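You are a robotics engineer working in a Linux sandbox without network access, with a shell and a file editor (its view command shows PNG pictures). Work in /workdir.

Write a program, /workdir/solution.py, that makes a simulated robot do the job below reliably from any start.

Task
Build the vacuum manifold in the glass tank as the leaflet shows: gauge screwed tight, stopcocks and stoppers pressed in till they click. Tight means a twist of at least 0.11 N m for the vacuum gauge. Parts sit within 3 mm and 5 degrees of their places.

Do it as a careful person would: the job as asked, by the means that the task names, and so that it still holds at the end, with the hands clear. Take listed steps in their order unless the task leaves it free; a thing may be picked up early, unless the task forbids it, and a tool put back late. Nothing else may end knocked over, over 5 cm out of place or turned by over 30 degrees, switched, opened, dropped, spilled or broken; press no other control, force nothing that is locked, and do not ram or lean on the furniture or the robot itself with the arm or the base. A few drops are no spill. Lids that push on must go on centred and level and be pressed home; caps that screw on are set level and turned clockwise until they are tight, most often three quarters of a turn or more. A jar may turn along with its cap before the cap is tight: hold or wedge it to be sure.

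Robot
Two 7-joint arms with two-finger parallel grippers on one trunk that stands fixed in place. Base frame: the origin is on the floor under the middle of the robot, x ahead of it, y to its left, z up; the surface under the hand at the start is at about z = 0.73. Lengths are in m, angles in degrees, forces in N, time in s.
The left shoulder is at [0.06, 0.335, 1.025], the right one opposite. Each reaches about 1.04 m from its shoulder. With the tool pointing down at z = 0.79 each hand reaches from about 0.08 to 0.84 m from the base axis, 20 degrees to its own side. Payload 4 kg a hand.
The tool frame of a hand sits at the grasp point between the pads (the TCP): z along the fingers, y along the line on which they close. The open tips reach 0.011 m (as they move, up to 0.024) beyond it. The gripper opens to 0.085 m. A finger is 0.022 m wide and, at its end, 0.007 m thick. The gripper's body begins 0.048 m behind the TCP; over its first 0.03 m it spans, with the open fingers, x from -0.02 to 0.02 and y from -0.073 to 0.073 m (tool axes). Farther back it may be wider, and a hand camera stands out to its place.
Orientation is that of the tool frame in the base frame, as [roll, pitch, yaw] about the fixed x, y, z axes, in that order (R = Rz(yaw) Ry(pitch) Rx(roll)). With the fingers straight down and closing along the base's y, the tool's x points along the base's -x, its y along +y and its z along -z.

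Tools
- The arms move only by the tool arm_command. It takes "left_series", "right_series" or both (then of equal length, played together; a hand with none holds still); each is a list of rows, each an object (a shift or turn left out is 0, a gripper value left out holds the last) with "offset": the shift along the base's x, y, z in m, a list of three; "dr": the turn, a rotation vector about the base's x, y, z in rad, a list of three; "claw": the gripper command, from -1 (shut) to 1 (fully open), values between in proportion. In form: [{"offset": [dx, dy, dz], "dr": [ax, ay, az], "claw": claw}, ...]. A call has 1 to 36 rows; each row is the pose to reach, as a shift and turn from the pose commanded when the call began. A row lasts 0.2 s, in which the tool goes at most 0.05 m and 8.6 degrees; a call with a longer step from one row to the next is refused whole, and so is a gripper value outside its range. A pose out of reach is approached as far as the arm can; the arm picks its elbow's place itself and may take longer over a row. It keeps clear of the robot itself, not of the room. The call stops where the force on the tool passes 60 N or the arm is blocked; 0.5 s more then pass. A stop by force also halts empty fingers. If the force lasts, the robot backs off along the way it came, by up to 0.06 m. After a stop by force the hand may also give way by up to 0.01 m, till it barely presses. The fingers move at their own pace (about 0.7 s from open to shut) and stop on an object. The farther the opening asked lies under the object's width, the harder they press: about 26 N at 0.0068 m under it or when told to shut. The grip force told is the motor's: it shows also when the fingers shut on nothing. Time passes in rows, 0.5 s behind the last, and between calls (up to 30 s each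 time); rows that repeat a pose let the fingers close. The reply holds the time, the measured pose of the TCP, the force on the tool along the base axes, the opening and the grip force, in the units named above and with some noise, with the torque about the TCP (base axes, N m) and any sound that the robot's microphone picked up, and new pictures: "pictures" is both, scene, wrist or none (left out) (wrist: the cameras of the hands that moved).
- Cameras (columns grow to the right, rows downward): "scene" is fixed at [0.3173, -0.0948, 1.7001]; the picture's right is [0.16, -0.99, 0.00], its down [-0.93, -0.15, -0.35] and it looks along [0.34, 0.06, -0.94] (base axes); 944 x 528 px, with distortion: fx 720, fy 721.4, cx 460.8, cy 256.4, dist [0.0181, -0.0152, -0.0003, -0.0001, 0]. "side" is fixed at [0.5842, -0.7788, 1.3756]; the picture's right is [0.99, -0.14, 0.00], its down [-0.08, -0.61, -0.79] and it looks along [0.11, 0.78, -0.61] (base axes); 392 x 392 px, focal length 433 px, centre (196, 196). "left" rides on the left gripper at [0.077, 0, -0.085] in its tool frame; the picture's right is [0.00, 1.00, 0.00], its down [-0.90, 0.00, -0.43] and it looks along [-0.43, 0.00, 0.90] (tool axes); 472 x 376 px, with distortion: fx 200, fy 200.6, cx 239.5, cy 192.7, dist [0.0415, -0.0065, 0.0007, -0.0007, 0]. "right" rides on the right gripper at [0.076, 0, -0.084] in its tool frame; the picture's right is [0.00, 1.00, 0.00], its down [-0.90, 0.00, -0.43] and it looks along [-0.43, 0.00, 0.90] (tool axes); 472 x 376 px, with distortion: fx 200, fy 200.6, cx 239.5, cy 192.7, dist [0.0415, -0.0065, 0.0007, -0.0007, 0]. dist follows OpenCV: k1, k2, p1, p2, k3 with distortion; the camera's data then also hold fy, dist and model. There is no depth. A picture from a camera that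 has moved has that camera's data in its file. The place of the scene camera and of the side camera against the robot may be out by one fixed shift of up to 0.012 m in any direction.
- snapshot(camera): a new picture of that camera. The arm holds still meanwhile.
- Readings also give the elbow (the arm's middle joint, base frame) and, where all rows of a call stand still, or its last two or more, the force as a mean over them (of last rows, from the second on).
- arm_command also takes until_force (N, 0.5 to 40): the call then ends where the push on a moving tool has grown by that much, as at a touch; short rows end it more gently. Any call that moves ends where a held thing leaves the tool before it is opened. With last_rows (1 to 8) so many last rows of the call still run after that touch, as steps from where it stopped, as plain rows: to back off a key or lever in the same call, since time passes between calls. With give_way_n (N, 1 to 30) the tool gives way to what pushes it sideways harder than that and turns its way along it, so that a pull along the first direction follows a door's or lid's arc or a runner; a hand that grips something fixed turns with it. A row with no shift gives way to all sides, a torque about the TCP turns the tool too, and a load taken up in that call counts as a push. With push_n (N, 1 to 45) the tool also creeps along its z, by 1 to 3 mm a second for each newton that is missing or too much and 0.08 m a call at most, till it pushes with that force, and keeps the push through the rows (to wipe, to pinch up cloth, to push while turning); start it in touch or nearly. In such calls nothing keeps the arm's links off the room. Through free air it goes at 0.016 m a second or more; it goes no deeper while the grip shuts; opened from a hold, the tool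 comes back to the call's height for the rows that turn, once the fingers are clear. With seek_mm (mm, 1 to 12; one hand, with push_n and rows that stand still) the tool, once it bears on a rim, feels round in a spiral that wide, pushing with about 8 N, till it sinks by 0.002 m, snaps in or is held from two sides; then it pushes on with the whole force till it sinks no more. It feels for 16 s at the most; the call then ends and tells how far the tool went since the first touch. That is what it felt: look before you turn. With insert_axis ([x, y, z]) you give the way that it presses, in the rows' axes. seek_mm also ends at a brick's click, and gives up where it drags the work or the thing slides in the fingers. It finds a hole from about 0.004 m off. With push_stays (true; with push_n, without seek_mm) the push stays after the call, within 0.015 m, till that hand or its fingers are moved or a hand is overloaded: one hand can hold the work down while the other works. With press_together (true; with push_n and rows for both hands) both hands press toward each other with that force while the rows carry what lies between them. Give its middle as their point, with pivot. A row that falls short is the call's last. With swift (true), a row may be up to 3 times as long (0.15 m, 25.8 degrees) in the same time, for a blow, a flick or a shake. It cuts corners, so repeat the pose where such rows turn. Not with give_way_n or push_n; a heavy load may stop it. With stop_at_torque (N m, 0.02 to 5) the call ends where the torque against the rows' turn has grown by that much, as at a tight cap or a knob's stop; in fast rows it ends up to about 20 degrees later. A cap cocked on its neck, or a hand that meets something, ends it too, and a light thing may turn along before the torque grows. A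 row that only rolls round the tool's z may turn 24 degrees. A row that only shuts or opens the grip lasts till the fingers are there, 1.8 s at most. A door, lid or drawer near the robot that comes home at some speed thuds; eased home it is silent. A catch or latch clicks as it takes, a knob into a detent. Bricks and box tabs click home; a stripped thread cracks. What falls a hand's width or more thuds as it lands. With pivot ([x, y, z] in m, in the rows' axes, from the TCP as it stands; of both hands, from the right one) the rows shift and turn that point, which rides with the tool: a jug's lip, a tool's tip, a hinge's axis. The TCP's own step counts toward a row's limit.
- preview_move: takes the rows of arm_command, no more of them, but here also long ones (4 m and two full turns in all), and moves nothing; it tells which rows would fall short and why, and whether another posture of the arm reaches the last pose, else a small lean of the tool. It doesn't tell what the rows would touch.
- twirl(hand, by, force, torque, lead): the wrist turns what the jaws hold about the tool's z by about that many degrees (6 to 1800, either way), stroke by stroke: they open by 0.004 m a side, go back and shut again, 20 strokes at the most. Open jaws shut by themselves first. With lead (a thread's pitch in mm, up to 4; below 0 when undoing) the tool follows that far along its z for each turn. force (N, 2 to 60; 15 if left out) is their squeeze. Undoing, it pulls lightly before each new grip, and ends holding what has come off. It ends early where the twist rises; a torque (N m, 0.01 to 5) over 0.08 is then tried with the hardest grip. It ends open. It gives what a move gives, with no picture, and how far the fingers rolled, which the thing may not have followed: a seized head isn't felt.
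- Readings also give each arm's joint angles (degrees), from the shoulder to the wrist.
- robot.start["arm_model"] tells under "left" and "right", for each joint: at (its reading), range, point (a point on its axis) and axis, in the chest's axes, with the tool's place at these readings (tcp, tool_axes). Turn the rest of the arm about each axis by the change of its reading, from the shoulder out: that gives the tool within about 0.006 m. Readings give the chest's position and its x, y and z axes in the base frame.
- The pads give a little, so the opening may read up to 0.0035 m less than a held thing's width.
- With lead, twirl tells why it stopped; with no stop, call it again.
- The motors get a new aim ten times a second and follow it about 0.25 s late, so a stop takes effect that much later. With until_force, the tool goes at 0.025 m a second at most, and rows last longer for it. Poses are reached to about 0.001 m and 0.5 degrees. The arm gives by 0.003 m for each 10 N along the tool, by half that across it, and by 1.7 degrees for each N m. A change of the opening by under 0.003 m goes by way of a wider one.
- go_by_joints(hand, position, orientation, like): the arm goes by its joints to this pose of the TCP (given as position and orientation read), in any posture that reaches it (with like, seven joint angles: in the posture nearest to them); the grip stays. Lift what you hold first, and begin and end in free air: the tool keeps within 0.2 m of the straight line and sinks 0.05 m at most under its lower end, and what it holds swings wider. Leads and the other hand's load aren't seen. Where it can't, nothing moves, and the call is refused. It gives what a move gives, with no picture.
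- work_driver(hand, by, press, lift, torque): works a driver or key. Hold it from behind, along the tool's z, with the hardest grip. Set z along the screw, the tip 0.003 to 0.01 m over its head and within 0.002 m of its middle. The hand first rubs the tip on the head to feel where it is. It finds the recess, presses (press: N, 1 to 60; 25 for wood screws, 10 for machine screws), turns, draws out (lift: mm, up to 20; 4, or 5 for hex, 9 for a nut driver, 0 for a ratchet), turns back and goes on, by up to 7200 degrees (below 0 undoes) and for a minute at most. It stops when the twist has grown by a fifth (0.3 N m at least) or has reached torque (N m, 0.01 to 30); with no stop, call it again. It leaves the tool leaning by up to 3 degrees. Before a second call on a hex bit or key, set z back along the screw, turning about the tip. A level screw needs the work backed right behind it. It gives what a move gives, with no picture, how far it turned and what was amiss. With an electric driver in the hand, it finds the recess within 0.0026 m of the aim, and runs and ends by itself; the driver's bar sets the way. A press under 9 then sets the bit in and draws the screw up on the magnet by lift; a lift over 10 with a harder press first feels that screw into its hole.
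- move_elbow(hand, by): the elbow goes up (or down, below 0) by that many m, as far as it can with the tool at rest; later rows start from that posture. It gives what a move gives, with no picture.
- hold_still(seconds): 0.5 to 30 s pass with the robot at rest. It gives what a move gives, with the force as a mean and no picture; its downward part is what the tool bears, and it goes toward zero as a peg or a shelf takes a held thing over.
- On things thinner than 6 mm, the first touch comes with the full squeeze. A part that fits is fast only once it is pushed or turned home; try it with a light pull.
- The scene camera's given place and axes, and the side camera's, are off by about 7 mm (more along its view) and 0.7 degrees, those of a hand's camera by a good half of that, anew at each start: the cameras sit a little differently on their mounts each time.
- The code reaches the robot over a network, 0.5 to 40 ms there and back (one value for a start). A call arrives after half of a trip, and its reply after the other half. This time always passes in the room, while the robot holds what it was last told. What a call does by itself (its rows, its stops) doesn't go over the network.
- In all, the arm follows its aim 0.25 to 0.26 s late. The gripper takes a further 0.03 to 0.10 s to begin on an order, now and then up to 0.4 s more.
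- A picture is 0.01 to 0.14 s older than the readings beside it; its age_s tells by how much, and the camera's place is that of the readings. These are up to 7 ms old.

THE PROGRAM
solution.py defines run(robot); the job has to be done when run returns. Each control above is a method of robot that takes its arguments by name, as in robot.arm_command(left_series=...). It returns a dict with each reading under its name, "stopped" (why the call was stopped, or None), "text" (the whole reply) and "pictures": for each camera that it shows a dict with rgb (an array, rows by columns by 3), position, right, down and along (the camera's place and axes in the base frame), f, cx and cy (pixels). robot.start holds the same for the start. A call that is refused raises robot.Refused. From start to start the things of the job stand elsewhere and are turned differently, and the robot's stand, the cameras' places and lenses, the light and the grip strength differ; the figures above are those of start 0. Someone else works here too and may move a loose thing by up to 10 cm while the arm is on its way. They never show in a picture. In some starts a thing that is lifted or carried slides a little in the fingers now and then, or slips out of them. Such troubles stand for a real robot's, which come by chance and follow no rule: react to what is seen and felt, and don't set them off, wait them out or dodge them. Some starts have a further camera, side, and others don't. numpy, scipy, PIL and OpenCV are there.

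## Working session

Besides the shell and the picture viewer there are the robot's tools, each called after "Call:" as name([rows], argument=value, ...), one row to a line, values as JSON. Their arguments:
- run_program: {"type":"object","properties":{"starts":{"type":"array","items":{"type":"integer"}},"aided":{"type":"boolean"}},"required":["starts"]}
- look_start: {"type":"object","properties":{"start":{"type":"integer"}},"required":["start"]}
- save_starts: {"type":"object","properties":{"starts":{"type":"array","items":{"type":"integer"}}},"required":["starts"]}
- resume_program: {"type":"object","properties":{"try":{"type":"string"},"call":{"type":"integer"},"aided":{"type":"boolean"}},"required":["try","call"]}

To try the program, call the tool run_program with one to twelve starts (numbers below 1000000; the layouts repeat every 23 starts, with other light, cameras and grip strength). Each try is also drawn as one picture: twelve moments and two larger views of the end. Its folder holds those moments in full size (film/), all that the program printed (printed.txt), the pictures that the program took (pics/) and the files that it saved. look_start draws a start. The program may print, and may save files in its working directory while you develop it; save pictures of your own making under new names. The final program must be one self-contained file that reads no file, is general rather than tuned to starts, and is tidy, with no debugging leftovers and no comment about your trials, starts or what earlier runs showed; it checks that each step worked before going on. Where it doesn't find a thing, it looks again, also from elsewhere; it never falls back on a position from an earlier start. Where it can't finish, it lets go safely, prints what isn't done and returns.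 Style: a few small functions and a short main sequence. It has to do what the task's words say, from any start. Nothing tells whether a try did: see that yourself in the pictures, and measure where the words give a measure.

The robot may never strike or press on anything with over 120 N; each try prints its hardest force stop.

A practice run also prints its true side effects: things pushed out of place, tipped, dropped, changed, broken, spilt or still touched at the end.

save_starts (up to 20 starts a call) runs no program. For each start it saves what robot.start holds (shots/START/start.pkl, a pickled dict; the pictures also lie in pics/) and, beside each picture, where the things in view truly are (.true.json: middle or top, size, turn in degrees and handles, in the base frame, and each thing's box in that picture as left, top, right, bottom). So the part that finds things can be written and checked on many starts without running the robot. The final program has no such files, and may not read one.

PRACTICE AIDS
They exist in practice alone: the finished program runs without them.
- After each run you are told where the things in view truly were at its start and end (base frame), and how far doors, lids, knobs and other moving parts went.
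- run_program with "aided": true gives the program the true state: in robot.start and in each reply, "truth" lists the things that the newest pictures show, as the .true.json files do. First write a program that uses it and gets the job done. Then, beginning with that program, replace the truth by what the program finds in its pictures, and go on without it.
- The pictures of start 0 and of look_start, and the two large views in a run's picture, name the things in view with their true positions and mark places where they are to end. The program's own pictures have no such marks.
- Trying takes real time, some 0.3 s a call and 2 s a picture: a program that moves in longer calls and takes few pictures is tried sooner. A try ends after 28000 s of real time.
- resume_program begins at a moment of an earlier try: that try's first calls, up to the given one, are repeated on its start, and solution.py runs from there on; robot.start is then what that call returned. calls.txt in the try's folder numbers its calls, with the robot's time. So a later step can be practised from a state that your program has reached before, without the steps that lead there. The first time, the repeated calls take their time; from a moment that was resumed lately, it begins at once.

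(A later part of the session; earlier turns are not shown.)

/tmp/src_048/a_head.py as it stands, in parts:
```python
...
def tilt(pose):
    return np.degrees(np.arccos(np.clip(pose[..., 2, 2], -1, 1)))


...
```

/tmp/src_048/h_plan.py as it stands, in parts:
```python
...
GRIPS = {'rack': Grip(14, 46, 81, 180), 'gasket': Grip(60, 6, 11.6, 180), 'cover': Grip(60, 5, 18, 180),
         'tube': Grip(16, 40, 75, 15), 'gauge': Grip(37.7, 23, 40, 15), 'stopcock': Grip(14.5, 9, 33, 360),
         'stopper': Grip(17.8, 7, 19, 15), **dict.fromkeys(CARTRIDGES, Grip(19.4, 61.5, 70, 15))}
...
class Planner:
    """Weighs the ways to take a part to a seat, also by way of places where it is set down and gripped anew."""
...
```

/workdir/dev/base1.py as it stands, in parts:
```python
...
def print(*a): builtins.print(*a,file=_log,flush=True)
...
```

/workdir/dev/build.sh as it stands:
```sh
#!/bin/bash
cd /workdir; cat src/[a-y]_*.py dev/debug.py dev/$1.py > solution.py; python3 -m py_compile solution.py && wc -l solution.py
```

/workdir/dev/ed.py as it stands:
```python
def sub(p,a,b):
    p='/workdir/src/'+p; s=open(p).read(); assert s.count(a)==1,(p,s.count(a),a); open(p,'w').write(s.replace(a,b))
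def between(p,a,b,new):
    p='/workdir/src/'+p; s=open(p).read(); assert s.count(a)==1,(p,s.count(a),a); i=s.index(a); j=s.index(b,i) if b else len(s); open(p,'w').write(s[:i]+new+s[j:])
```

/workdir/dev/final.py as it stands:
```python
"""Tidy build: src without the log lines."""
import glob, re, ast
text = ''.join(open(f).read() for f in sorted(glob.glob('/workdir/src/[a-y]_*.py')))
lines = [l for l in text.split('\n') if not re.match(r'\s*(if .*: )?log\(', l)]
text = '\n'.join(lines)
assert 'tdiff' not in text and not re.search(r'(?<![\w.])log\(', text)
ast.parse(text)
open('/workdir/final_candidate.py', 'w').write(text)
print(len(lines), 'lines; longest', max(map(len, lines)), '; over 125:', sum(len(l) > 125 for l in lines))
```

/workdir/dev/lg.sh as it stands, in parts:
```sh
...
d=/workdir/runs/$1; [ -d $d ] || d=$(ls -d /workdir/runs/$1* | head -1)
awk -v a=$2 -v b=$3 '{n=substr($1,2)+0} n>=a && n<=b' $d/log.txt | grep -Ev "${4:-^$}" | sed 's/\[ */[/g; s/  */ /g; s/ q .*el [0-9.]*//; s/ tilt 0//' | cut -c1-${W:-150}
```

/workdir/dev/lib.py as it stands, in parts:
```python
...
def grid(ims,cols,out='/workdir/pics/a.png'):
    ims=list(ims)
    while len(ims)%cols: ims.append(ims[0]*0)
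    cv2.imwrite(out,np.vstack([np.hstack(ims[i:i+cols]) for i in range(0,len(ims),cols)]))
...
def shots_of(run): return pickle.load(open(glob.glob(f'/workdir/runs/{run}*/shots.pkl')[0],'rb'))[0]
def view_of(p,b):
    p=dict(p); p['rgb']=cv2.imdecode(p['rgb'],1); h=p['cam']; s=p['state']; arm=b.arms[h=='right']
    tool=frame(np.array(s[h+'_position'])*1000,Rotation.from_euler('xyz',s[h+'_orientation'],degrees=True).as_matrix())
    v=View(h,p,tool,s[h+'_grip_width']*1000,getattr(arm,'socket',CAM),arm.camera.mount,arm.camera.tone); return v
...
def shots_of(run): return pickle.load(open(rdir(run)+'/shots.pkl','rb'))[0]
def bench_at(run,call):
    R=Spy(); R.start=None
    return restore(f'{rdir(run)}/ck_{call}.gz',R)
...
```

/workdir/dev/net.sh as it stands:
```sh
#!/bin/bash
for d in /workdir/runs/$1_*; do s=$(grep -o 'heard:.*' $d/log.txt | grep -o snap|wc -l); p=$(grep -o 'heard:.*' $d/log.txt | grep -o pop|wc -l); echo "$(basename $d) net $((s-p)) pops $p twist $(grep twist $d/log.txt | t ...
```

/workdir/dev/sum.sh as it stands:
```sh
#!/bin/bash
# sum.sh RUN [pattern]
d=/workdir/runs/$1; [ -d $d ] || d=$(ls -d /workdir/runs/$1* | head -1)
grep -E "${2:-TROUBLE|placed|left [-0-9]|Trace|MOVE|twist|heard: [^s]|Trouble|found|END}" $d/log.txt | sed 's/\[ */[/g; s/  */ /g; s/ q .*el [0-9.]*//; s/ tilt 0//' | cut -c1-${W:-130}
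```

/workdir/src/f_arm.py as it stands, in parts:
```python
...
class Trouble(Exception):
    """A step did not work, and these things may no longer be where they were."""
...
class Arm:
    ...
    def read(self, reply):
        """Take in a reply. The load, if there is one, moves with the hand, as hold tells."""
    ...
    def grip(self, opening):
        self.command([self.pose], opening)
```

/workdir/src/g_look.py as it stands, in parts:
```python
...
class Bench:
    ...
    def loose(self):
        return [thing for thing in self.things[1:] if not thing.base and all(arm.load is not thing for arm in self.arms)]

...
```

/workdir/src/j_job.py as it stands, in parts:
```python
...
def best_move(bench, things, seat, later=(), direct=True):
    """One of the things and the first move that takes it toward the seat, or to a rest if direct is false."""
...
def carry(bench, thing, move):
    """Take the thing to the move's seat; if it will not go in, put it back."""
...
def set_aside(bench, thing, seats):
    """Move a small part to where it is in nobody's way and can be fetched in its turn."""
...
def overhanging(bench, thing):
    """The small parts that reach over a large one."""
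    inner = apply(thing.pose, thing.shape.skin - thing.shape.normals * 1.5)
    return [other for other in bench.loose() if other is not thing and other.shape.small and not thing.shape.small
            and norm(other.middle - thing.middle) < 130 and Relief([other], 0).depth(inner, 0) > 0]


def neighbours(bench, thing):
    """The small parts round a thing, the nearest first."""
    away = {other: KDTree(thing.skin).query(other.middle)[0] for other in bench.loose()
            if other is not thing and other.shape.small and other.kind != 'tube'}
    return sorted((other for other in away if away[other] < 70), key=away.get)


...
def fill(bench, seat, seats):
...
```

```bash
cd /workdir; awk -F'[][ ]' '$2>=522 && $2<=537' runs/049_start117/log.txt | sed 's/\[ */[/g; s/  */ /g; s/ q .*el [0-9.]*//' | cut -c1-170; awk -F'[][ ]' '$2>=560 && $2<=610' runs/049_start117/log.txt | grep -E 'dab|hold|seen' | sed 's/\[ */[/g; s/  */ /g' | cut -c1-150;  cat > /tmp/v.py <<'E'
exec(open('/workdir/dev/lib.py').read())
run='049_start117'; S=shots_of(run); b,seats=bench_at('048_start117',481)
ids=[i for i,s in enumerate(S) if 523<s['call']<536]
grid([view_of(S[i],b).rgb[...,::-1] for i in ids],2)
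for i in ids: print(S[i]['call'],[(t['centre'],t['tilt']) for t in S[i]['state']['truth'] if 'yellow' in t['name']],S[i]['state']['left_orientation'])
E
python3 /tmp/v.py; cat src/e_room.py | sed -n '50,92p'
```

```text
[522 822] MOVE purple [575.3 269.4 739. ] 87 leftPINCH43 5.7 lean 87 open 54 65 to (None, array([461.4, 68.9, 737.4]), 87)
[523 834] l arm 20 p [566.1 257.9 862.8] w 54.5 F [0.2, -0.4, 0.3] Mz -0.02
[524 834] snap 11 left
[524 834] seen * purple 0.56 was 0.59 [-0.1 0.4 0. ] -0.2 T[0.7 0.3 0. ] tilt 89
[525 838] l arm 5 until_force=7 p [565.7 257.2 785.3] w 54.5 F [0.7, 0.2, 0.4] Mz -0.01
[526 838] snap 12 left
[526 838] seen * purple 0.73 was 0.59 [0.1 -0.1 0. ] -0.2 T[0.5 0.5 0. ] tilt 89
[527 839] l arm 3 p [565.9 258.5 773.1] w 54.5 F [0.1, -0.2, 0.1] Mz -0.01
[528 841] l arm 6 until_force=4 p [566.1 256.8 754.3] w 54.5 F [0.3, 0.8, 0.0] Mz 0.0
[529 842] l arm 2 p [565.5 258.5 754.4] w 54.5 F [0.3, 0.1, 0.2] Mz 0.0
[530 843] l arm 2 p [566.2 257.8 754.7] w 54.5 F [-0.1, 0.2, -0.8] Mz -0.02
[531 844] l arm 1 p [566.7 257.3 754.5] w 15.9 F [-1.0, -0.1, 2.0] Mz -0.01
[532 845] l arm 3 p [566.9 256.6 774.7] w 15.9 F [-0.3, 0.3, 0.1] Mz -0.03
[533 848] l arm 9 p [480.6 77.5 880.3] w 15.9 F [-1.1, 0.2, 0.7] Mz -0.01
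[534 848] snap 13 left
[534 848] hold purple 0.0 slid 0.03 13.2 change [0. 0. 0.] [0. 0. 0.] was T[-7. 18.3 0.3] tilt 88 is T[-7. 18.3 0.3] tilt 88
[535 852] l arm 6 until_force=7 p [480. 73.4 785. ] w 15.9 F [-0.5, -0.1, -1.2] Mz 0.01
[536 852] snap 14 left
[536 852] hold purple 0.0 slid 0.06 13.0 change [0. 0. 0.] [0. 0. 0.] was T[-7.4 17.4 0.6] tilt 88 is T[-7.4 17.4 0.6] tilt 88
[537 854] l arm 3 until_force=7 p [482.2 75.2 760.5] w 15.9 F [0.0, -0.4, 0.1] Mz -0.01
[537 854] aim purple [461.4 68.9 737.4] 2
[565 891] hold purple 0.21 slid 0.35 18.4 change [-1. -0. -0.8] [-0. -1.1 0. ] was T[-0.2 2.2 0.1] tilt 0 is T[-0.1 1.6 0.2] tilt 0
[565 891] seen * cover nan was 0.8 [0. 0. 0.] 0.0 T[0.6 -0.4 0. ] tilt 0 dyaw 0.1
[567 894] hold purple 0.31 slid 0.39 19.0 change [-0.5 -0. -0.5] [-0. -0.7 0. ] was T[0.4 2.7 -0.3] tilt 1 is T[0.4 2.4 -0.2] tilt 1
[567 894] seen * cover nan was 0.8 [0. 0. 0.] 0.0 T[0.6 -0.4 0. ] tilt 0 dyaw 0.1
[573 901] dab 0 [0.8 -0.9 -0. ] [-0.2 0.3 -0.1]
[577 906] dab 1 [0.2 0.2 0.2] [-0.2 -0. -0.1]
[579 909] dab 2 [-1.2 0.5 0.1] [-0.1 -0.1 0.3]
[581 912] dab 3 [-0.8 -1.6 0. ] [0.3 0. -0.1]
[583 914] dab 4 [0.3 1.3 0.1] [-0.4 -0.2 -0.1]
[587 919] dab 5 [1. 1.1 0. ] [0.3 0. -0.1]
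[589 922] dab 6 [2.7 -0.7 -0.2] [-0.1 0.2 -0.1]
[593 926] dab 7 [-3.3 -1.9 0.1] [-0. 0.4 -0.3]
[598 932] dab 8 [-1.5 2.1 0.2] [0.1 -0.3 0.2]
[601 936] dab 9 [1.3 -0.3 -1.3] [0.3 0.1 0.3]
[606 942] dab 10 [1.7 0.2 -4.3] [0.4 0.1 0.3]
524 [([0.588, 0.302, 0.765], 0)] [-179.6, 0.0, -90.2]
526 [([0.588, 0.302, 0.765], 0)] [179.8, 0.2, -90.2]
534 [([0.499, 0.328, 0.739], 89)] [179.9, 0.1, -90.2]


def table_points(leaflet, step):
    """Points on the table and a little beyond it, but for those under the leaflet."""
    points = apply(leaflet.table, lattice(spread(-TABLE_HALF - 50, TABLE_HALF + 50, step), spread(-380, 190, step), [15]))
    across, up, _ = local(leaflet.pose, points).T
    return points[(up < 10) | (np.abs(across) > 225)]


def surroundings(leaflet):
    """Heights for a Relief: the wall behind the table, and that with room for other people's things beside it."""
    cells = lattice(*map(np.arange, Relief.SIZE), [0]) * Relief.STEP + [*Relief.CORNER, 0]
    across, back, _ = local(leaflet.table, cells).T
    out, wall = np.abs(across) - TABLE_HALF, TABLE + 2000 * (back > 205)
    beside = wall + 160 * ramp(out, 20, 60) + 180 * ramp(out, 110, 200) * (cells[:, 0] > 530)
    return wall.reshape(Relief.SIZE), beside.reshape(Relief.SIZE)


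class Relief:
    """The height of what stands in each cell of the floor plan, grown sideways by each of MARGINS."""
    MARGINS, CROWDING = (0, 2, 4, 8, 14), np.array([NEVER, 6, 2.5, 1, 0.3, 0])
    STEP, CORNER, SIZE = 2, np.array([0, -800]), (620, 800)

    def __init__(self, things, floor=TABLE):
        heights, points = np.full(self.SIZE, floor, np.float32), np.concatenate([thing.skin for thing in things])
        np.maximum.at(heights.reshape(-1), self.cells(points), np.float32(points[:, 2]))
        heights = cv2.morphologyEx(heights, cv2.MORPH_CLOSE, np.ones((3, 3)))
        discs = [np.uint8(norm(lattice(*[spread(-m, m, self.STEP)] * 2)) < m + 1).reshape(m + 1, -1) for m in self.MARGINS]
        self.layers = np.array([cv2.dilate(heights, disc).reshape(-1) for disc in discs])

    def cells(self, points):
        row, column = (np.clip(np.int32((points[..., i] - self.CORNER[i]) / self.STEP + 0.5), 0, self.SIZE[i] - 1)
                       for i in (0, 1))
        return row * self.SIZE[1] + column

    def depth(self, points, margin=14):
        """How far the points would have to rise to pass over everything with this margin."""
        return np.max(self.layers[self.MARGINS.index(margin)][self.cells(points)] - points[..., 2], -1)

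    def crowding(self, points):
        """What speaks against lowering the points to where they are: the more, the closer they pass to things."""
        cells, heights = self.cells(points), np.float32(points[..., 2])
        return self.CROWDING[sum(np.max(layer[cells] - heights, -1) < -1.5 for layer in self.layers)]
```

View /workdir/pics/a.png

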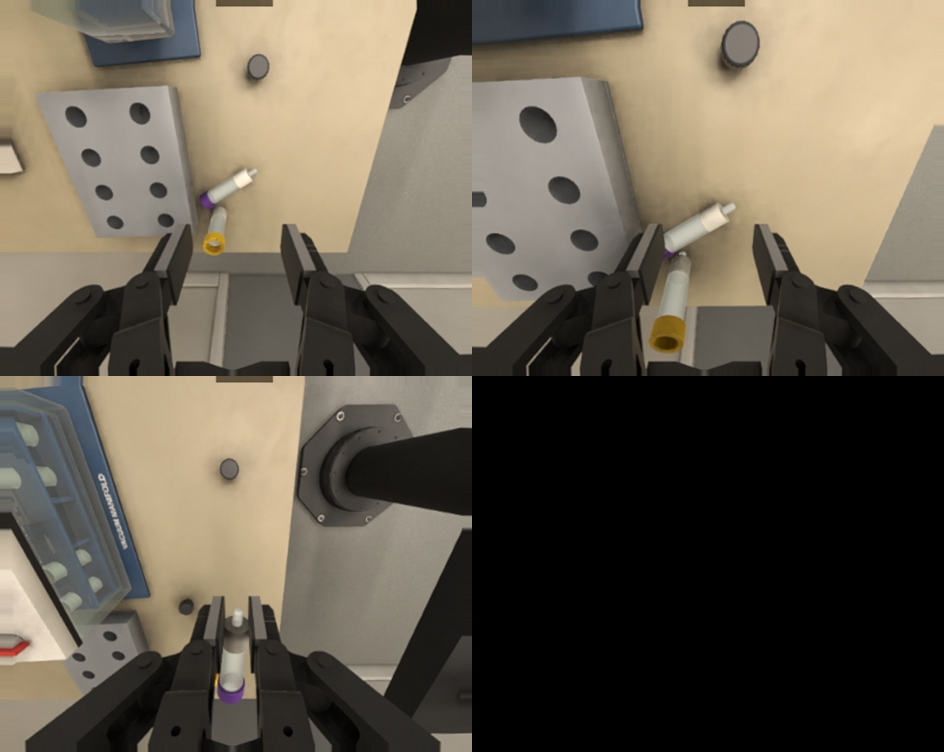

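```bash
cd /workdir; cat > /tmp/e.py <<'E'
import sys; sys.path.insert(0,'/workdir/dev')
from ed import *
between('j_job.py','def neighbours(','def fill(','''def neighbours(bench, thing, within=70):
    """The small parts round a thing, the nearest first."""
    away = {other: KDTree(thing.skin).query(other.middle)[0] for other in bench.loose()
            if other is not thing and other.shape.small and other.kind != 'tube'}
    return sorted((other for other in away if away[other] < within), key=away.get)


def endangered(bench, thing, move):
    """The standing parts, easy to take away, that a thing may topple as it swings round in a slanting grip."""
    return [other for other in neighbours(bench, thing, 45) if move.width > GRIPS[thing.kind].width + 8
            and tilt(other.pose) < 1 and Planner(bench, other).pickups.min() < 8]


def advance(bench, seat, seats):
    """Make one move toward filling the seat."""
    things = [thing for thing in bench.loose() if thing.kind == seat.kind]
    if not things:
        raise Trouble(f'no {seat.kind} was found')
    thing, obstacles = things[0], overhanging(bench, things[0])
    if not obstacles:
        thing, move = best_move(bench, things, seat)
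        obstacles = endangered(bench, thing, move) if move else neighbours(bench, thing)
        if move and not obstacles:
            return carry(bench, thing, move)
    if not obstacles:
        raise Trouble(f'there is no way to take the {seat.kind} to its place', thing)
    set_aside(bench, obstacles[0], seats)


''')
E
python3 /tmp/e.py; bash dev/build.sh m2; rm -rf runs/04[0-5]_*/shots.seq runs/04[0-5]_*/pics; df -h /workdir | tail -1
```

```text
2203 solution.py
/dev/vda        252G  7.6G   74G  10% /
```

Call:
run_program(starts=[138,139,140,141,142,143,144,145,146,147], aided=true)

```text
start 138: the program ran to its end; ended at 1288 s after 781 calls; force stops 0; side effects: none; picture: runs/050_start138/film.png
truly, at the start (base frame, m): manifold tank middle [0.643, -0.024, 0.778], turned -98.0 degrees; collecting rack middle [0.502, 0.2, 0.77], turned -99.0 degrees; tank gasket middle [0.523, -0.017, 0.735], turned -91.0 degrees; manifold cover middle [0.526, -0.246, 0.739], turned -91.0 degrees; collecting tube middle [0.641, 0.254, 0.771], turned -90.0 degrees; orange cartridge middle [0.572, 0.192, 0.765], turned -163.0 degrees; collecting tube middle [0.641, 0.218, 0.771], turned -90.0 degrees; green cartridge middle [0.799, 0.278, 0.765], turned 44.0 degrees; collecting tube middle [0.64, 0.182, 0.771], turned -90.0 degrees; purple cartridge middle [0.743, -0.041, 0.765], turned -9.0 degrees; collecting tube middle [0.64, 0.146, 0.771], turned -90.0 degrees; yellow cartridge middle [0.746, 0.095, 0.765], turned 1.0 degrees; vacuum gauge middle [0.71, -0.398, 0.75], turned 113.0 degrees; stopcock middle [0.467, -0.216, 0.746], turned 11.0 degrees; cartridge stopper middle [0.466, -0.136, 0.739], turned 100.0 degrees; stopcock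 middle [0.739, -0.089, 0.746], turned 108.0 degrees
truly, at the end (base frame, m): manifold tank middle [0.643, -0.023, 0.778], turned -98.0 degrees; collecting rack middle [0.644, -0.024, 0.782], turned 82.0 degrees; tank gasket middle [0.643, -0.023, 0.825], turned 81.0 degrees; manifold cover middle [0.643, -0.022, 0.835], turned -99.0 degrees; collecting tube middle [0.655, 0.049, 0.783], turned 81.0 degrees; orange cartridge middle [0.654, 0.05, 0.893], turned 158.0 degrees; collecting tube middle [0.638, -0.064, 0.783], turned 172.0 degrees; green cartridge middle [0.649, 0.017, 0.893], turned -40.0 degrees; collecting tube middle [0.65, 0.016, 0.783], turned 142.0 degrees; purple cartridge middle [0.636, -0.062, 0.893], turned -18.0 degrees; collecting tube middle [0.634, -0.097, 0.783], turned -80.0 degrees; yellow cartridge middle [0.631, -0.095, 0.893], turned -69.0 degrees; vacuum gauge middle [0.643, -0.022, 0.856], turned 77.0 degrees; stopcock middle [0.651, 0.05, 0.852], turned -99.0 degrees; cartridge stopper middle [0.649, 0.017, 0.931], turned -134.0 degrees; stopcock middle [0.634, -0.062, 0.852], turned -99.0 degrees
real 1698

start 139: the program ran to its end; ended at 1084 s after 678 calls; force stops 0; side effects: none; picture: runs/050_start139/film.png
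truly, at the start (base frame, m): manifold tank middle [0.686, 0.151, 0.778], turned -92.0 degrees; collecting rack middle [0.574, 0.334, 0.77], turned -95.0 degrees; tank gasket middle [0.569, 0.095, 0.735], turned -90.0 degrees; manifold cover middle [0.545, -0.13, 0.739], turned -81.0 degrees; collecting tube middle [0.726, 0.409, 0.771], turned -86.0 degrees; orange cartridge middle [0.488, 0.406, 0.765], turned 49.0 degrees; collecting tube middle [0.728, 0.373, 0.771], turned -86.0 degrees; green cartridge middle [0.661, 0.404, 0.765], turned -149.0 degrees; collecting tube middle [0.731, 0.337, 0.771], turned -86.0 degrees; purple cartridge middle [0.502, 0.256, 0.765], turned -135.0 degrees; collecting tube middle [0.733, 0.301, 0.771], turned -86.0 degrees; yellow cartridge middle [0.507, 0.354, 0.765], turned -130.0 degrees; vacuum gauge middle [0.871, -0.145, 0.75], turned 31.0 degrees; stopcock middle [0.803, 0.15, 0.746], turned -99.0 degrees; cartridge stopper middle [0.562, 0.079, 0.739], turned 23.0 degrees; stopcock middle [0.665, -0.002, 0.746], turned -18.0 degrees
truly, at the end (base frame, m): manifold tank middle [0.686, 0.151, 0.778], turned -92.0 degrees; collecting rack middle [0.686, 0.149, 0.782], turned -92.0 degrees; tank gasket middle [0.686, 0.151, 0.825], turned 88.0 degrees; manifold cover middle [0.686, 0.152, 0.835], turned 87.0 degrees; collecting tube middle [0.684, 0.076, 0.783], turned 89.0 degrees; orange cartridge middle [0.69, 0.225, 0.893], turned 106.0 degrees; collecting tube middle [0.689, 0.222, 0.783], turned 88.0 degrees; green cartridge middle [0.688, 0.191, 0.893], turned -135.0 degrees; collecting tube middle [0.688, 0.19, 0.783], turned 0.0 degrees; purple cartridge middle [0.685, 0.112, 0.893], turned -168.0 degrees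; collecting tube middle [0.686, 0.109, 0.783], turned 66.0 degrees; yellow cartridge middle [0.683, 0.079, 0.893], turned -72.0 degrees; vacuum gauge middle [0.686, 0.152, 0.856], turned 44.0 degrees; stopcock middle [0.685, 0.191, 0.852], turned -90.0 degrees; cartridge stopper middle [0.688, 0.191, 0.931], turned -69.0 degrees; stopcock middle [0.68, 0.079, 0.852], turned -92.0 degrees
real 1369

start 140: the program ran to its end; ended at 972 s after 620 calls; force stops 0; side effects: none; picture: runs/050_start140/film.png
truly, at the start (base frame, m): manifold tank middle [0.654, 0.044, 0.778], turned -86.0 degrees; collecting rack middle [0.489, 0.234, 0.77], turned -90.0 degrees; tank gasket middle [0.534, 0.022, 0.735], turned -99.0 degrees; manifold cover middle [0.52, -0.195, 0.739], turned -90.0 degrees; collecting tube middle [0.645, 0.301, 0.771], turned -87.0 degrees; orange cartridge middle [0.859, 0.315, 0.765], turned 148.0 degrees; collecting tube middle [0.647, 0.265, 0.771], turned -87.0 degrees; green cartridge middle [0.794, 0.317, 0.765], turned 107.0 degrees; collecting tube middle [0.649, 0.229, 0.771], turned -87.0 degrees; purple cartridge middle [0.553, 0.25, 0.765], turned 173.0 degrees; collecting tube middle [0.65, 0.193, 0.771], turned -87.0 degrees; yellow cartridge middle [0.588, 0.302, 0.765], turned -115.0 degrees; vacuum gauge middle [0.604, -0.313, 0.75], turned -97.0 degrees; stopcock middle [0.765, -0.311, 0.746], turned 65.0 degrees; cartridge stopper middle [0.549, 0.159, 0.739], turned -149.0 degrees; stopcock middle [0.817, -0.213, 0.746], turned 176.0 degrees
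truly, at the end (base frame, m): manifold tank middle [0.654, 0.044, 0.778], turned -86.0 degrees; collecting rack middle [0.655, 0.044, 0.782], turned 94.0 degrees; tank gasket middle [0.654, 0.043, 0.825], turned -86.0 degrees; manifold cover middle [0.655, 0.043, 0.835], turned -86.0 degrees; collecting tube middle [0.658, 0.004, 0.783], turned -176.0 degrees; orange cartridge middle [0.65, 0.115, 0.893], turned 54.0 degrees; collecting tube middle [0.652, 0.084, 0.783], turned 4.0 degrees; green cartridge middle [0.652, 0.082, 0.893], turned 38.0 degrees; collecting tube middle [0.66, -0.03, 0.783], turned 68.0 degrees; purple cartridge middle [0.657, 0.003, 0.893], turned -62.0 degrees; collecting tube middle [0.65, 0.117, 0.783], turned -86.0 degrees; yellow cartridge middle [0.66, -0.03, 0.893], turned -48.0 degrees; vacuum gauge middle [0.655, 0.043, 0.856], turned -4.0 degrees; stopcock middle [0.655, 0.003, 0.852], turned -88.0 degrees; cartridge stopper middle [0.65, 0.115, 0.931], turned -55.0 degrees; stopcock middle [0.657, -0.03, 0.852], turned -87.0 degrees
real 1223

start 141: the program ran to its end; ended at 1044 s after 677 calls; force stops 0; side effects: none; picture: runs/050_start141/film.png
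truly, at the start (base frame, m): manifold tank middle [0.662, 0.069, 0.778], turned -52.0 degrees; collecting rack middle [0.403, 0.112, 0.77], turned 82.0 degrees; tank gasket middle [0.566, -0.011, 0.735], turned -39.0 degrees; manifold cover middle [0.718, -0.194, 0.739], turned -45.0 degrees; collecting tube middle [0.462, 0.245, 0.771], turned -46.0 degrees; orange cartridge middle [0.529, 0.337, 0.765], turned 175.0 degrees; collecting tube middle [0.487, 0.219, 0.771], turned -46.0 degrees; green cartridge middle [0.46, 0.326, 0.765], turned -144.0 degrees; collecting tube middle [0.512, 0.193, 0.771], turned -46.0 degrees; purple cartridge middle [0.595, 0.39, 0.765], turned 104.0 degrees; collecting tube middle [0.537, 0.167, 0.771], turned -46.0 degrees; yellow cartridge middle [0.669, 0.19, 0.765], turned 122.0 degrees; vacuum gauge middle [0.816, -0.183, 0.75], turned -136.0 degrees; stopcock middle [0.855, 0.02, 0.746], turned -153.0 degrees; cartridge stopper middle [0.542, -0.14, 0.739], turned 7.0 degrees; stopcock middle [0.51, -0.087, 0.746], turned -155.0 degrees
truly, at the end (base frame, m): manifold tank middle [0.662, 0.069, 0.778], turned -52.0 degrees; collecting rack middle [0.662, 0.069, 0.782], turned -52.0 degrees; tank gasket middle [0.663, 0.068, 0.825], turned -53.0 degrees; manifold cover middle [0.662, 0.069, 0.835], turned -53.0 degrees; collecting tube middle [0.637, 0.1, 0.783], turned -142.0 degrees; orange cartridge middle [0.618, 0.127, 0.893], turned -94.0 degrees; collecting tube middle [0.687, 0.038, 0.783], turned 118.0 degrees; green cartridge middle [0.638, 0.1, 0.893], turned -123.0 degrees; collecting tube middle [0.708, 0.011, 0.783], turned -53.0 degrees; purple cartridge middle [0.686, 0.037, 0.893], turned 156.0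 degrees; collecting tube middle [0.617, 0.127, 0.783], turned -53.0 degrees; yellow cartridge middle [0.706, 0.011, 0.893], turned 158.0 degrees; vacuum gauge middle [0.662, 0.069, 0.856], turned -110.0 degrees; stopcock middle [0.704, 0.009, 0.852], turned -56.0 degrees; cartridge stopper middle [0.618, 0.127, 0.931], turned 164.0 degrees; stopcock middle [0.616, 0.125, 0.852], turned -54.0 degrees
real 1344

start 142: the program ran to its end; ended at 1123 s after 696 calls; force stops 0; side effects: none; picture: runs/050_start142/film.png
truly, at the start (base frame, m): manifold tank middle [0.703, 0.084, 0.778], turned -91.0 degrees; collecting rack middle [0.559, 0.297, 0.77], turned -78.0 degrees; tank gasket middle [0.558, 0.093, 0.735], turned -94.0 degrees; manifold cover middle [0.57, -0.145, 0.739], turned -90.0 degrees; collecting tube middle [0.729, 0.352, 0.771], turned -99.0 degrees; orange cartridge middle [0.927, 0.335, 0.765], turned 146.0 degrees; collecting tube middle [0.723, 0.317, 0.771], turned -99.0 degrees; green cartridge middle [0.472, 0.308, 0.765], turned 40.0 degrees; collecting tube middle [0.718, 0.281, 0.771], turned -99.0 degrees; purple cartridge middle [0.629, 0.324, 0.765], turned -61.0 degrees; collecting tube middle [0.712, 0.246, 0.771], turned -99.0 degrees; yellow cartridge middle [0.623, 0.119, 0.765], turned -99.0 degrees; vacuum gauge middle [0.639, -0.141, 0.746], turned -80.0 degrees; stopcock middle [0.794, -0.004, 0.746], turned -46.0 degrees; cartridge stopper middle [0.617, 0.039, 0.739], turned 43.0 degrees; stopcock middle [0.513, -0.221, 0.746], turned 28.0 degrees
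truly, at the end (base frame, m): manifold tank middle [0.703, 0.084, 0.778], turned -91.0 degrees; collecting rack middle [0.703, 0.083, 0.782], turned -90.0 degrees; tank gasket middle [0.703, 0.084, 0.825], turned 89.0 degrees; manifold cover middle [0.702, 0.084, 0.835], turned -91.0 degrees; collecting tube middle [0.704, 0.044, 0.783], turned -68.0 degrees; orange cartridge middle [0.703, 0.157, 0.893], turned 71.0 degrees; collecting tube middle [0.703, 0.122, 0.783], turned 180.0 degrees; green cartridge middle [0.703, 0.124, 0.893], turned 99.0 degrees; collecting tube middle [0.703, 0.009, 0.783], turned 127.0 degrees; purple cartridge middle [0.702, 0.044, 0.893], turned 43.0 degrees; collecting tube middle [0.703, 0.156, 0.783], turned 90.0 degrees; yellow cartridge middle [0.702, 0.011, 0.893], turned 170.0 degrees; vacuum gauge middle [0.702, 0.084, 0.856], turned -167.0 degrees; stopcock middle [0.7, 0.157, 0.852], turned -90.0 degrees; cartridge stopper middle [0.703, 0.124, 0.931], turned -46.0 degrees; stopcock middle [0.699, 0.044, 0.852], turned -88.0 degrees
real 1369

start 143: the program ran to its end; ended at 1150 s after 720 calls; force stops 0; side effects: none; picture: runs/050_start143/film.png
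truly, at the start (base frame, m): manifold tank middle [0.705, 0.027, 0.778], turned -90.0 degrees; collecting rack middle [0.563, 0.248, 0.77], turned 75.0 degrees; tank gasket middle [0.554, 0.025, 0.735], turned -94.0 degrees; manifold cover middle [0.584, -0.183, 0.739], turned -90.0 degrees; collecting tube middle [0.723, 0.284, 0.771], turned -91.0 degrees; orange cartridge middle [0.644, 0.293, 0.765], turned 46.0 degrees; collecting tube middle [0.723, 0.248, 0.771], turned -91.0 degrees; green cartridge middle [0.809, 0.113, 0.765], turned 28.0 degrees; collecting tube middle [0.722, 0.212, 0.771], turned -91.0 degrees; purple cartridge middle [0.8, -0.062, 0.765], turned -9.0 degrees; collecting tube middle [0.722, 0.176, 0.771], turned -91.0 degrees; yellow cartridge middle [0.796, 0.362, 0.738], turned -5.0 degrees; vacuum gauge middle [0.605, -0.016, 0.75], turned 41.0 degrees; stopcock middle [0.69, -0.177, 0.753], turned -179.0 degrees; cartridge stopper middle [0.797, 0.047, 0.739], turned 137.0 degrees; stopcock middle [0.867, -0.245, 0.746], turned 57.0 degrees
truly, at the end (base frame, m): manifold tank middle [0.705, 0.027, 0.778], turned -90.0 degrees; collecting rack middle [0.707, 0.026, 0.782], turned -90.0 degrees; tank gasket middle [0.705, 0.027, 0.825], turned -90.0 degrees; manifold cover middle [0.705, 0.026, 0.835], turned -90.0 degrees; collecting tube middle [0.707, 0.1, 0.783], turned 89.0 degrees; orange cartridge middle [0.705, 0.099, 0.893], turned 166.0 degrees; collecting tube middle [0.707, -0.046, 0.783], turned -101.0 degrees; green cartridge middle [0.705, 0.066, 0.893], turned -47.0 degrees; collecting tube middle [0.707, 0.067, 0.783], turned -26.0 degrees; purple cartridge middle [0.705, -0.014, 0.893], turned 6.0 degrees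; collecting tube middle [0.707, -0.013, 0.783], turned -72.0 degrees; yellow cartridge middle [0.705, -0.047, 0.893], turned -37.0 degrees; vacuum gauge middle [0.705, 0.026, 0.856], turned 47.0 degrees; stopcock middle [0.702, -0.014, 0.852], turned -89.0 degrees; cartridge stopper middle [0.705, 0.099, 0.931], turned 77.0 degrees; stopcock middle [0.702, -0.047, 0.852], turned -89.0 degrees
real 1407

start 144: the program ran to its end; ended at 969 s after 606 calls; force stops 0; side effects: none; picture: runs/050_start144/film.png
truly, at the start (base frame, m): manifold tank middle [0.655, 0.027, 0.778], turned -90.0 degrees; collecting rack middle [0.513, 0.238, 0.77], turned 176.0 degrees; tank gasket middle [0.482, 0.08, 0.735], turned -108.0 degrees; manifold cover middle [0.473, -0.267, 0.739], turned 104.0 degrees; collecting tube middle [0.654, 0.312, 0.771], turned -92.0 degrees; orange cartridge middle [0.766, 0.202, 0.765], turned -5.0 degrees; collecting tube middle [0.653, 0.276, 0.771], turned -92.0 degrees; green cartridge middle [0.549, 0.333, 0.765], turned -126.0 degrees; collecting tube middle [0.652, 0.24, 0.771], turned -92.0 degrees; purple cartridge middle [0.761, 0.126, 0.765], turned -153.0 degrees; collecting tube middle [0.651, 0.204, 0.771], turned -92.0 degrees; yellow cartridge middle [0.754, -0.039, 0.765], turned -92.0 degrees; vacuum gauge middle [0.75, -0.138, 0.75], turned 75.0 degrees; stopcock middle [0.572, -0.059, 0.746], turned -8.0 degrees; cartridge stopper middle [0.487, -0.132, 0.739], turned 58.0 degrees; stopcock middle [0.647, -0.286, 0.746], turned -26.0 degrees
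truly, at the end (base frame, m): manifold tank middle [0.655, 0.027, 0.778], turned -90.0 degrees; collecting rack middle [0.656, 0.026, 0.782], turned -90.0 degrees; tank gasket middle [0.655, 0.028, 0.825], turned 90.0 degrees; manifold cover middle [0.654, 0.028, 0.835], turned -90.0 degrees; collecting tube middle [0.656, -0.047, 0.783], turned 90.0 degrees; orange cartridge middle [0.654, 0.1, 0.893], turned -33.0 degrees; collecting tube middle [0.656, -0.014, 0.783], turned -180.0 degrees; green cartridge middle [0.654, 0.068, 0.893], turned -96.0 degrees; collecting tube middle [0.656, 0.066, 0.783], turned 0.0 degrees; purple cartridge middle [0.654, -0.012, 0.893], turned -169.0 degrees; collecting tube middle [0.656, 0.099, 0.783], turned -90.0 degrees; yellow cartridge middle [0.654, -0.046, 0.893], turned -31.0 degrees; vacuum gauge middle [0.654, 0.028, 0.856], turned 89.0 degrees; stopcock middle [0.652, 0.068, 0.852], turned -91.0 degrees; cartridge stopper middle [0.654, 0.1, 0.931], turned -32.0 degrees; stopcock middle [0.651, -0.012, 0.852], turned -88.0 degrees
real 1235

start 145: the program ran to its end; ended at 1203 s after 753 calls; force stops 0; side effects: none; picture: runs/050_start145/film.png
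truly, at the start (base frame, m): manifold tank middle [0.695, 0.036, 0.778], turned 97.0 degrees; collecting rack middle [0.538, 0.23, 0.77], turned -94.0 degrees; tank gasket middle [0.52, 0.027, 0.735], turned -90.0 degrees; manifold cover middle [0.52, -0.195, 0.739], turned -90.0 degrees; collecting tube middle [0.669, 0.299, 0.771], turned -89.0 degrees; orange cartridge middle [0.598, 0.267, 0.765], turned -76.0 degrees; collecting tube middle [0.67, 0.263, 0.771], turned -89.0 degrees; green cartridge middle [0.594, 0.319, 0.765], turned 53.0 degrees; collecting tube middle [0.67, 0.227, 0.771], turned -89.0 degrees; purple cartridge middle [0.604, 0.156, 0.765], turned -3.0 degrees; collecting tube middle [0.671, 0.191, 0.771], turned -89.0 degrees; yellow cartridge middle [0.439, 0.16, 0.765], turned -6.0 degrees; vacuum gauge middle [0.578, 0.002, 0.749], turned 90.0 degrees; stopcock middle [0.583, -0.21, 0.746], turned 21.0 degrees; cartridge stopper middle [0.516, -0.088, 0.739], turned -179.0 degrees; stopcock middle [0.45, 0.008, 0.746], turned -127.0 degrees
truly, at the end (base frame, m): manifold tank middle [0.695, 0.036, 0.778], turned 97.0 degrees; collecting rack middle [0.695, 0.036, 0.782], turned 97.0 degrees; tank gasket middle [0.696, 0.036, 0.825], turned -83.0 degrees; manifold cover middle [0.695, 0.037, 0.835], turned -83.0 degrees; collecting tube middle [0.69, 0.076, 0.783], turned 7.0 degrees; orange cartridge middle [0.704, -0.036, 0.893], turned 36.0 degrees; collecting tube middle [0.699, -0.003, 0.783], turned 171.0 degrees; green cartridge middle [0.7, -0.003, 0.893], turned 120.0 degrees; collecting tube middle [0.687, 0.109, 0.783], turned -84.0 degrees; purple cartridge middle [0.69, 0.076, 0.893], turned 48.0 degrees; collecting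 tube middle [0.704, -0.036, 0.783], turned -67.0 degrees; yellow cartridge middle [0.686, 0.109, 0.893], turned 91.0 degrees; vacuum gauge middle [0.695, 0.037, 0.856], turned 64.0 degrees; stopcock middle [0.689, 0.109, 0.852], turned 95.0 degrees; cartridge stopper middle [0.686, 0.109, 0.931], turned 30.0 degrees; stopcock middle [0.703, -0.003, 0.852], turned 96.0 degrees
real 1511

start 146: the program ran to its end; ended at 959 s after 611 calls; force stops 0; side effects: none; picture: runs/050_start146/film.png
truly, at the start (base frame, m): manifold tank middle [0.646, 0.043, 0.778], turned -89.0 degrees; collecting rack middle [0.527, 0.328, 0.77], turned 3.0 degrees; tank gasket middle [0.533, 0.026, 0.735], turned -87.0 degrees; manifold cover middle [0.508, -0.268, 0.739], turned 80.0 degrees; collecting tube middle [0.661, 0.298, 0.771], turned -91.0 degrees; orange cartridge middle [0.58, 0.23, 0.765], turned 157.0 degrees; collecting tube middle [0.661, 0.262, 0.771], turned -91.0 degrees; green cartridge middle [0.585, 0.273, 0.765], turned 85.0 degrees; collecting tube middle [0.66, 0.226, 0.771], turned -91.0 degrees; purple cartridge middle [0.877, 0.322, 0.765], turned 168.0 degrees; collecting tube middle [0.66, 0.19, 0.771], turned -91.0 degrees; yellow cartridge middle [0.71, 0.358, 0.765], turned -109.0 degrees; vacuum gauge middle [0.704, -0.164, 0.75], turned -70.0 degrees; stopcock middle [0.453, 0.077, 0.746], turned 34.0 degrees; cartridge stopper middle [0.471, -0.006, 0.739], turned 68.0 degrees; stopcock middle [0.454, -0.098, 0.746], turned -57.0 degrees
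truly, at the end (base frame, m): manifold tank middle [0.646, 0.043, 0.778], turned -89.0 degrees; collecting rack middle [0.646, 0.043, 0.782], turned -90.0 degrees; tank gasket middle [0.646, 0.044, 0.825], turned -90.0 degrees; manifold cover middle [0.645, 0.044, 0.835], turned -90.0 degrees; collecting tube middle [0.647, -0.031, 0.783], turned 88.0 degrees; orange cartridge middle [0.645, 0.117, 0.893], turned -119.0 degrees; collecting tube middle [0.647, 0.002, 0.783], turned -180.0 degrees; green cartridge middle [0.645, 0.084, 0.893], turned 153.0 degrees; collecting tube middle [0.647, 0.083, 0.783], turned 2.0 degrees; purple cartridge middle [0.645, 0.004, 0.893], turned 77.0 degrees; collecting tube middle [0.646, 0.116, 0.783], turned -90.0 degrees; yellow cartridge middle [0.646, -0.029, 0.893], turned 132.0 degrees; vacuum gauge middle [0.645, 0.044, 0.856], turned 5.0 degrees; stopcock middle [0.642, 0.117, 0.852], turned -90.0 degrees; cartridge stopper middle [0.645, 0.084, 0.931], turned 86.0 degrees; stopcock middle [0.642, 0.084, 0.852], turned -90.0 degrees
real 1216

start 147: the program ran to its end; ended at 967 s after 666 calls; force stops 0; side effects: none; picture: runs/050_start147/film.png
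truly, at the start (base frame, m): manifold tank middle [0.662, 0.027, 0.778], turned 70.0 degrees; collecting rack middle [0.486, 0.251, 0.77], turned -81.0 degrees; tank gasket middle [0.532, 0.042, 0.735], turned -90.0 degrees; manifold cover middle [0.52, -0.195, 0.739], turned -90.0 degrees; collecting tube middle [0.652, 0.306, 0.771], turned -90.0 degrees; orange cartridge middle [0.866, 0.323, 0.765], turned 76.0 degrees; collecting tube middle [0.652, 0.27, 0.771], turned -90.0 degrees; green cartridge middle [0.759, 0.199, 0.765], turned 73.0 degrees; collecting tube middle [0.652, 0.234, 0.771], turned -90.0 degrees; purple cartridge middle [0.577, 0.314, 0.765], turned -161.0 degrees; collecting tube middle [0.652, 0.198, 0.771], turned -90.0 degrees; yellow cartridge middle [0.758, 0.285, 0.765], turned -47.0 degrees; vacuum gauge middle [0.448, -0.059, 0.75], turned 85.0 degrees; stopcock middle [0.592, -0.126, 0.746], turned 52.0 degrees; cartridge stopper middle [0.533, 0.069, 0.739], turned 159.0 degrees; stopcock middle [0.46, -0.159, 0.746], turned -49.0 degrees
truly, at the end (base frame, m): manifold tank middle [0.662, 0.027, 0.778], turned 70.0 degrees; collecting rack middle [0.663, 0.028, 0.782], turned -111.0 degrees; tank gasket middle [0.662, 0.027, 0.825], turned -111.0 degrees; manifold cover middle [0.662, 0.027, 0.835], turned -111.0 degrees; collecting tube middle [0.677, 0.066, 0.783], turned -7.0 degrees; orange cartridge middle [0.636, -0.041, 0.893], turned 28.0 degrees; collecting tube middle [0.648, -0.009, 0.783], turned -39.0 degrees; green cartridge middle [0.648, -0.01, 0.893], turned -9.0 degrees; collecting tube middle [0.689, 0.097, 0.783], turned -110.0 degrees; purple cartridge middle [0.676, 0.064, 0.893], turned -45.0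 degrees; collecting tube middle [0.636, -0.039, 0.783], turned -111.0 degrees; yellow cartridge middle [0.688, 0.095, 0.893], turned -143.0 degrees; vacuum gauge middle [0.662, 0.027, 0.856], turned 78.0 degrees; stopcock middle [0.679, 0.063, 0.852], turned 68.0 degrees; cartridge stopper middle [0.648, -0.01, 0.931], turned -160.0 degrees; stopcock middle [0.65, -0.012, 0.852], turned 68.0 degrees
real 1200
```

```bash
cd /workdir/dev; bash net.sh 050; for s in 138 139 141 142 143 145 147; do echo == $s; W=150 bash sum.sh 050_start$s 'TROUBLE|Trace|PINCH|TAKEN|dab (9|1[0-9])'; done; python3 final.py
```

```text
050_start138 net 8 pops 0 twist 0.26 troubles 4 maxdab 6 other: 
050_start139 net 8 pops 2 twist 0.57 troubles 0 maxdab 2 other: 
050_start140 net 8 pops 0 twist 0.31 troubles 0 maxdab 2 other: 
050_start141 net 8 pops 1 twist 0.6 troubles 0 maxdab 3 other: 
050_start142 net 8 pops 0 twist 0.22 troubles 0 maxdab 2 other: 
050_start143 net 8 pops 0 twist 0.26 troubles 0 maxdab 1 other: 
050_start144 net 8 pops 2 twist 0.41 troubles 0 maxdab 7 other: 
050_start145 net 8 pops 2 twist 0.56 troubles 1 maxdab 8 other: 
050_start146 net 8 pops 2 twist 0.44 troubles 0 maxdab 3 other: 
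050_start147 net 8 pops 4 twist 0.24 troubles 0 maxdab 3 other: 
== 138
[245 439] TROUBLE the cover did not go in
[247 441] hold cover 0.2 slid 0.81 6.5 TAKEN change [-0.3 0. 5.2] [-0. -0.8 0.1] was T[0.1 -0.1 -4.9] dyaw -0.2 is T[0.1 0. 0.3] tilt 0 dyaw -0.1
[301 540] TROUBLE the gauge slipped in the fingers
[301 540] TROUBLE the gauge slipped in the fingers
[507 892] TROUBLE the stopcock stands a little otherwise than planned for
== 139
== 141
== 142
[86 166] MOVE stopcock [795.6 -2.6 746.5] 0 rightPINCH14 4.5 lean 19 open 36 36 to (None, array([503.4, 231.1, 730. ]), 0)
== 143
[92 171] MOVE yellow [796.6 360.6 737.7] 91 leftPINCH62 7.3 lean 95 open 73 84 to (None, array([612.1, 160.4, 740.2]), 91)
== 145
[674 1088] TROUBLE the stopper was not where it had been
== 147
[591 869] hold stopper 0.14 slid 0.93 3.2 TAKEN change [-1.6 0. 2.2] [0. -4.8 -0. ] was T[-0. -0.6 -2.1] is T[0.3 -0.2 0.3] tilt 0
2105 lines; longest 140 ; over 125: 16
```

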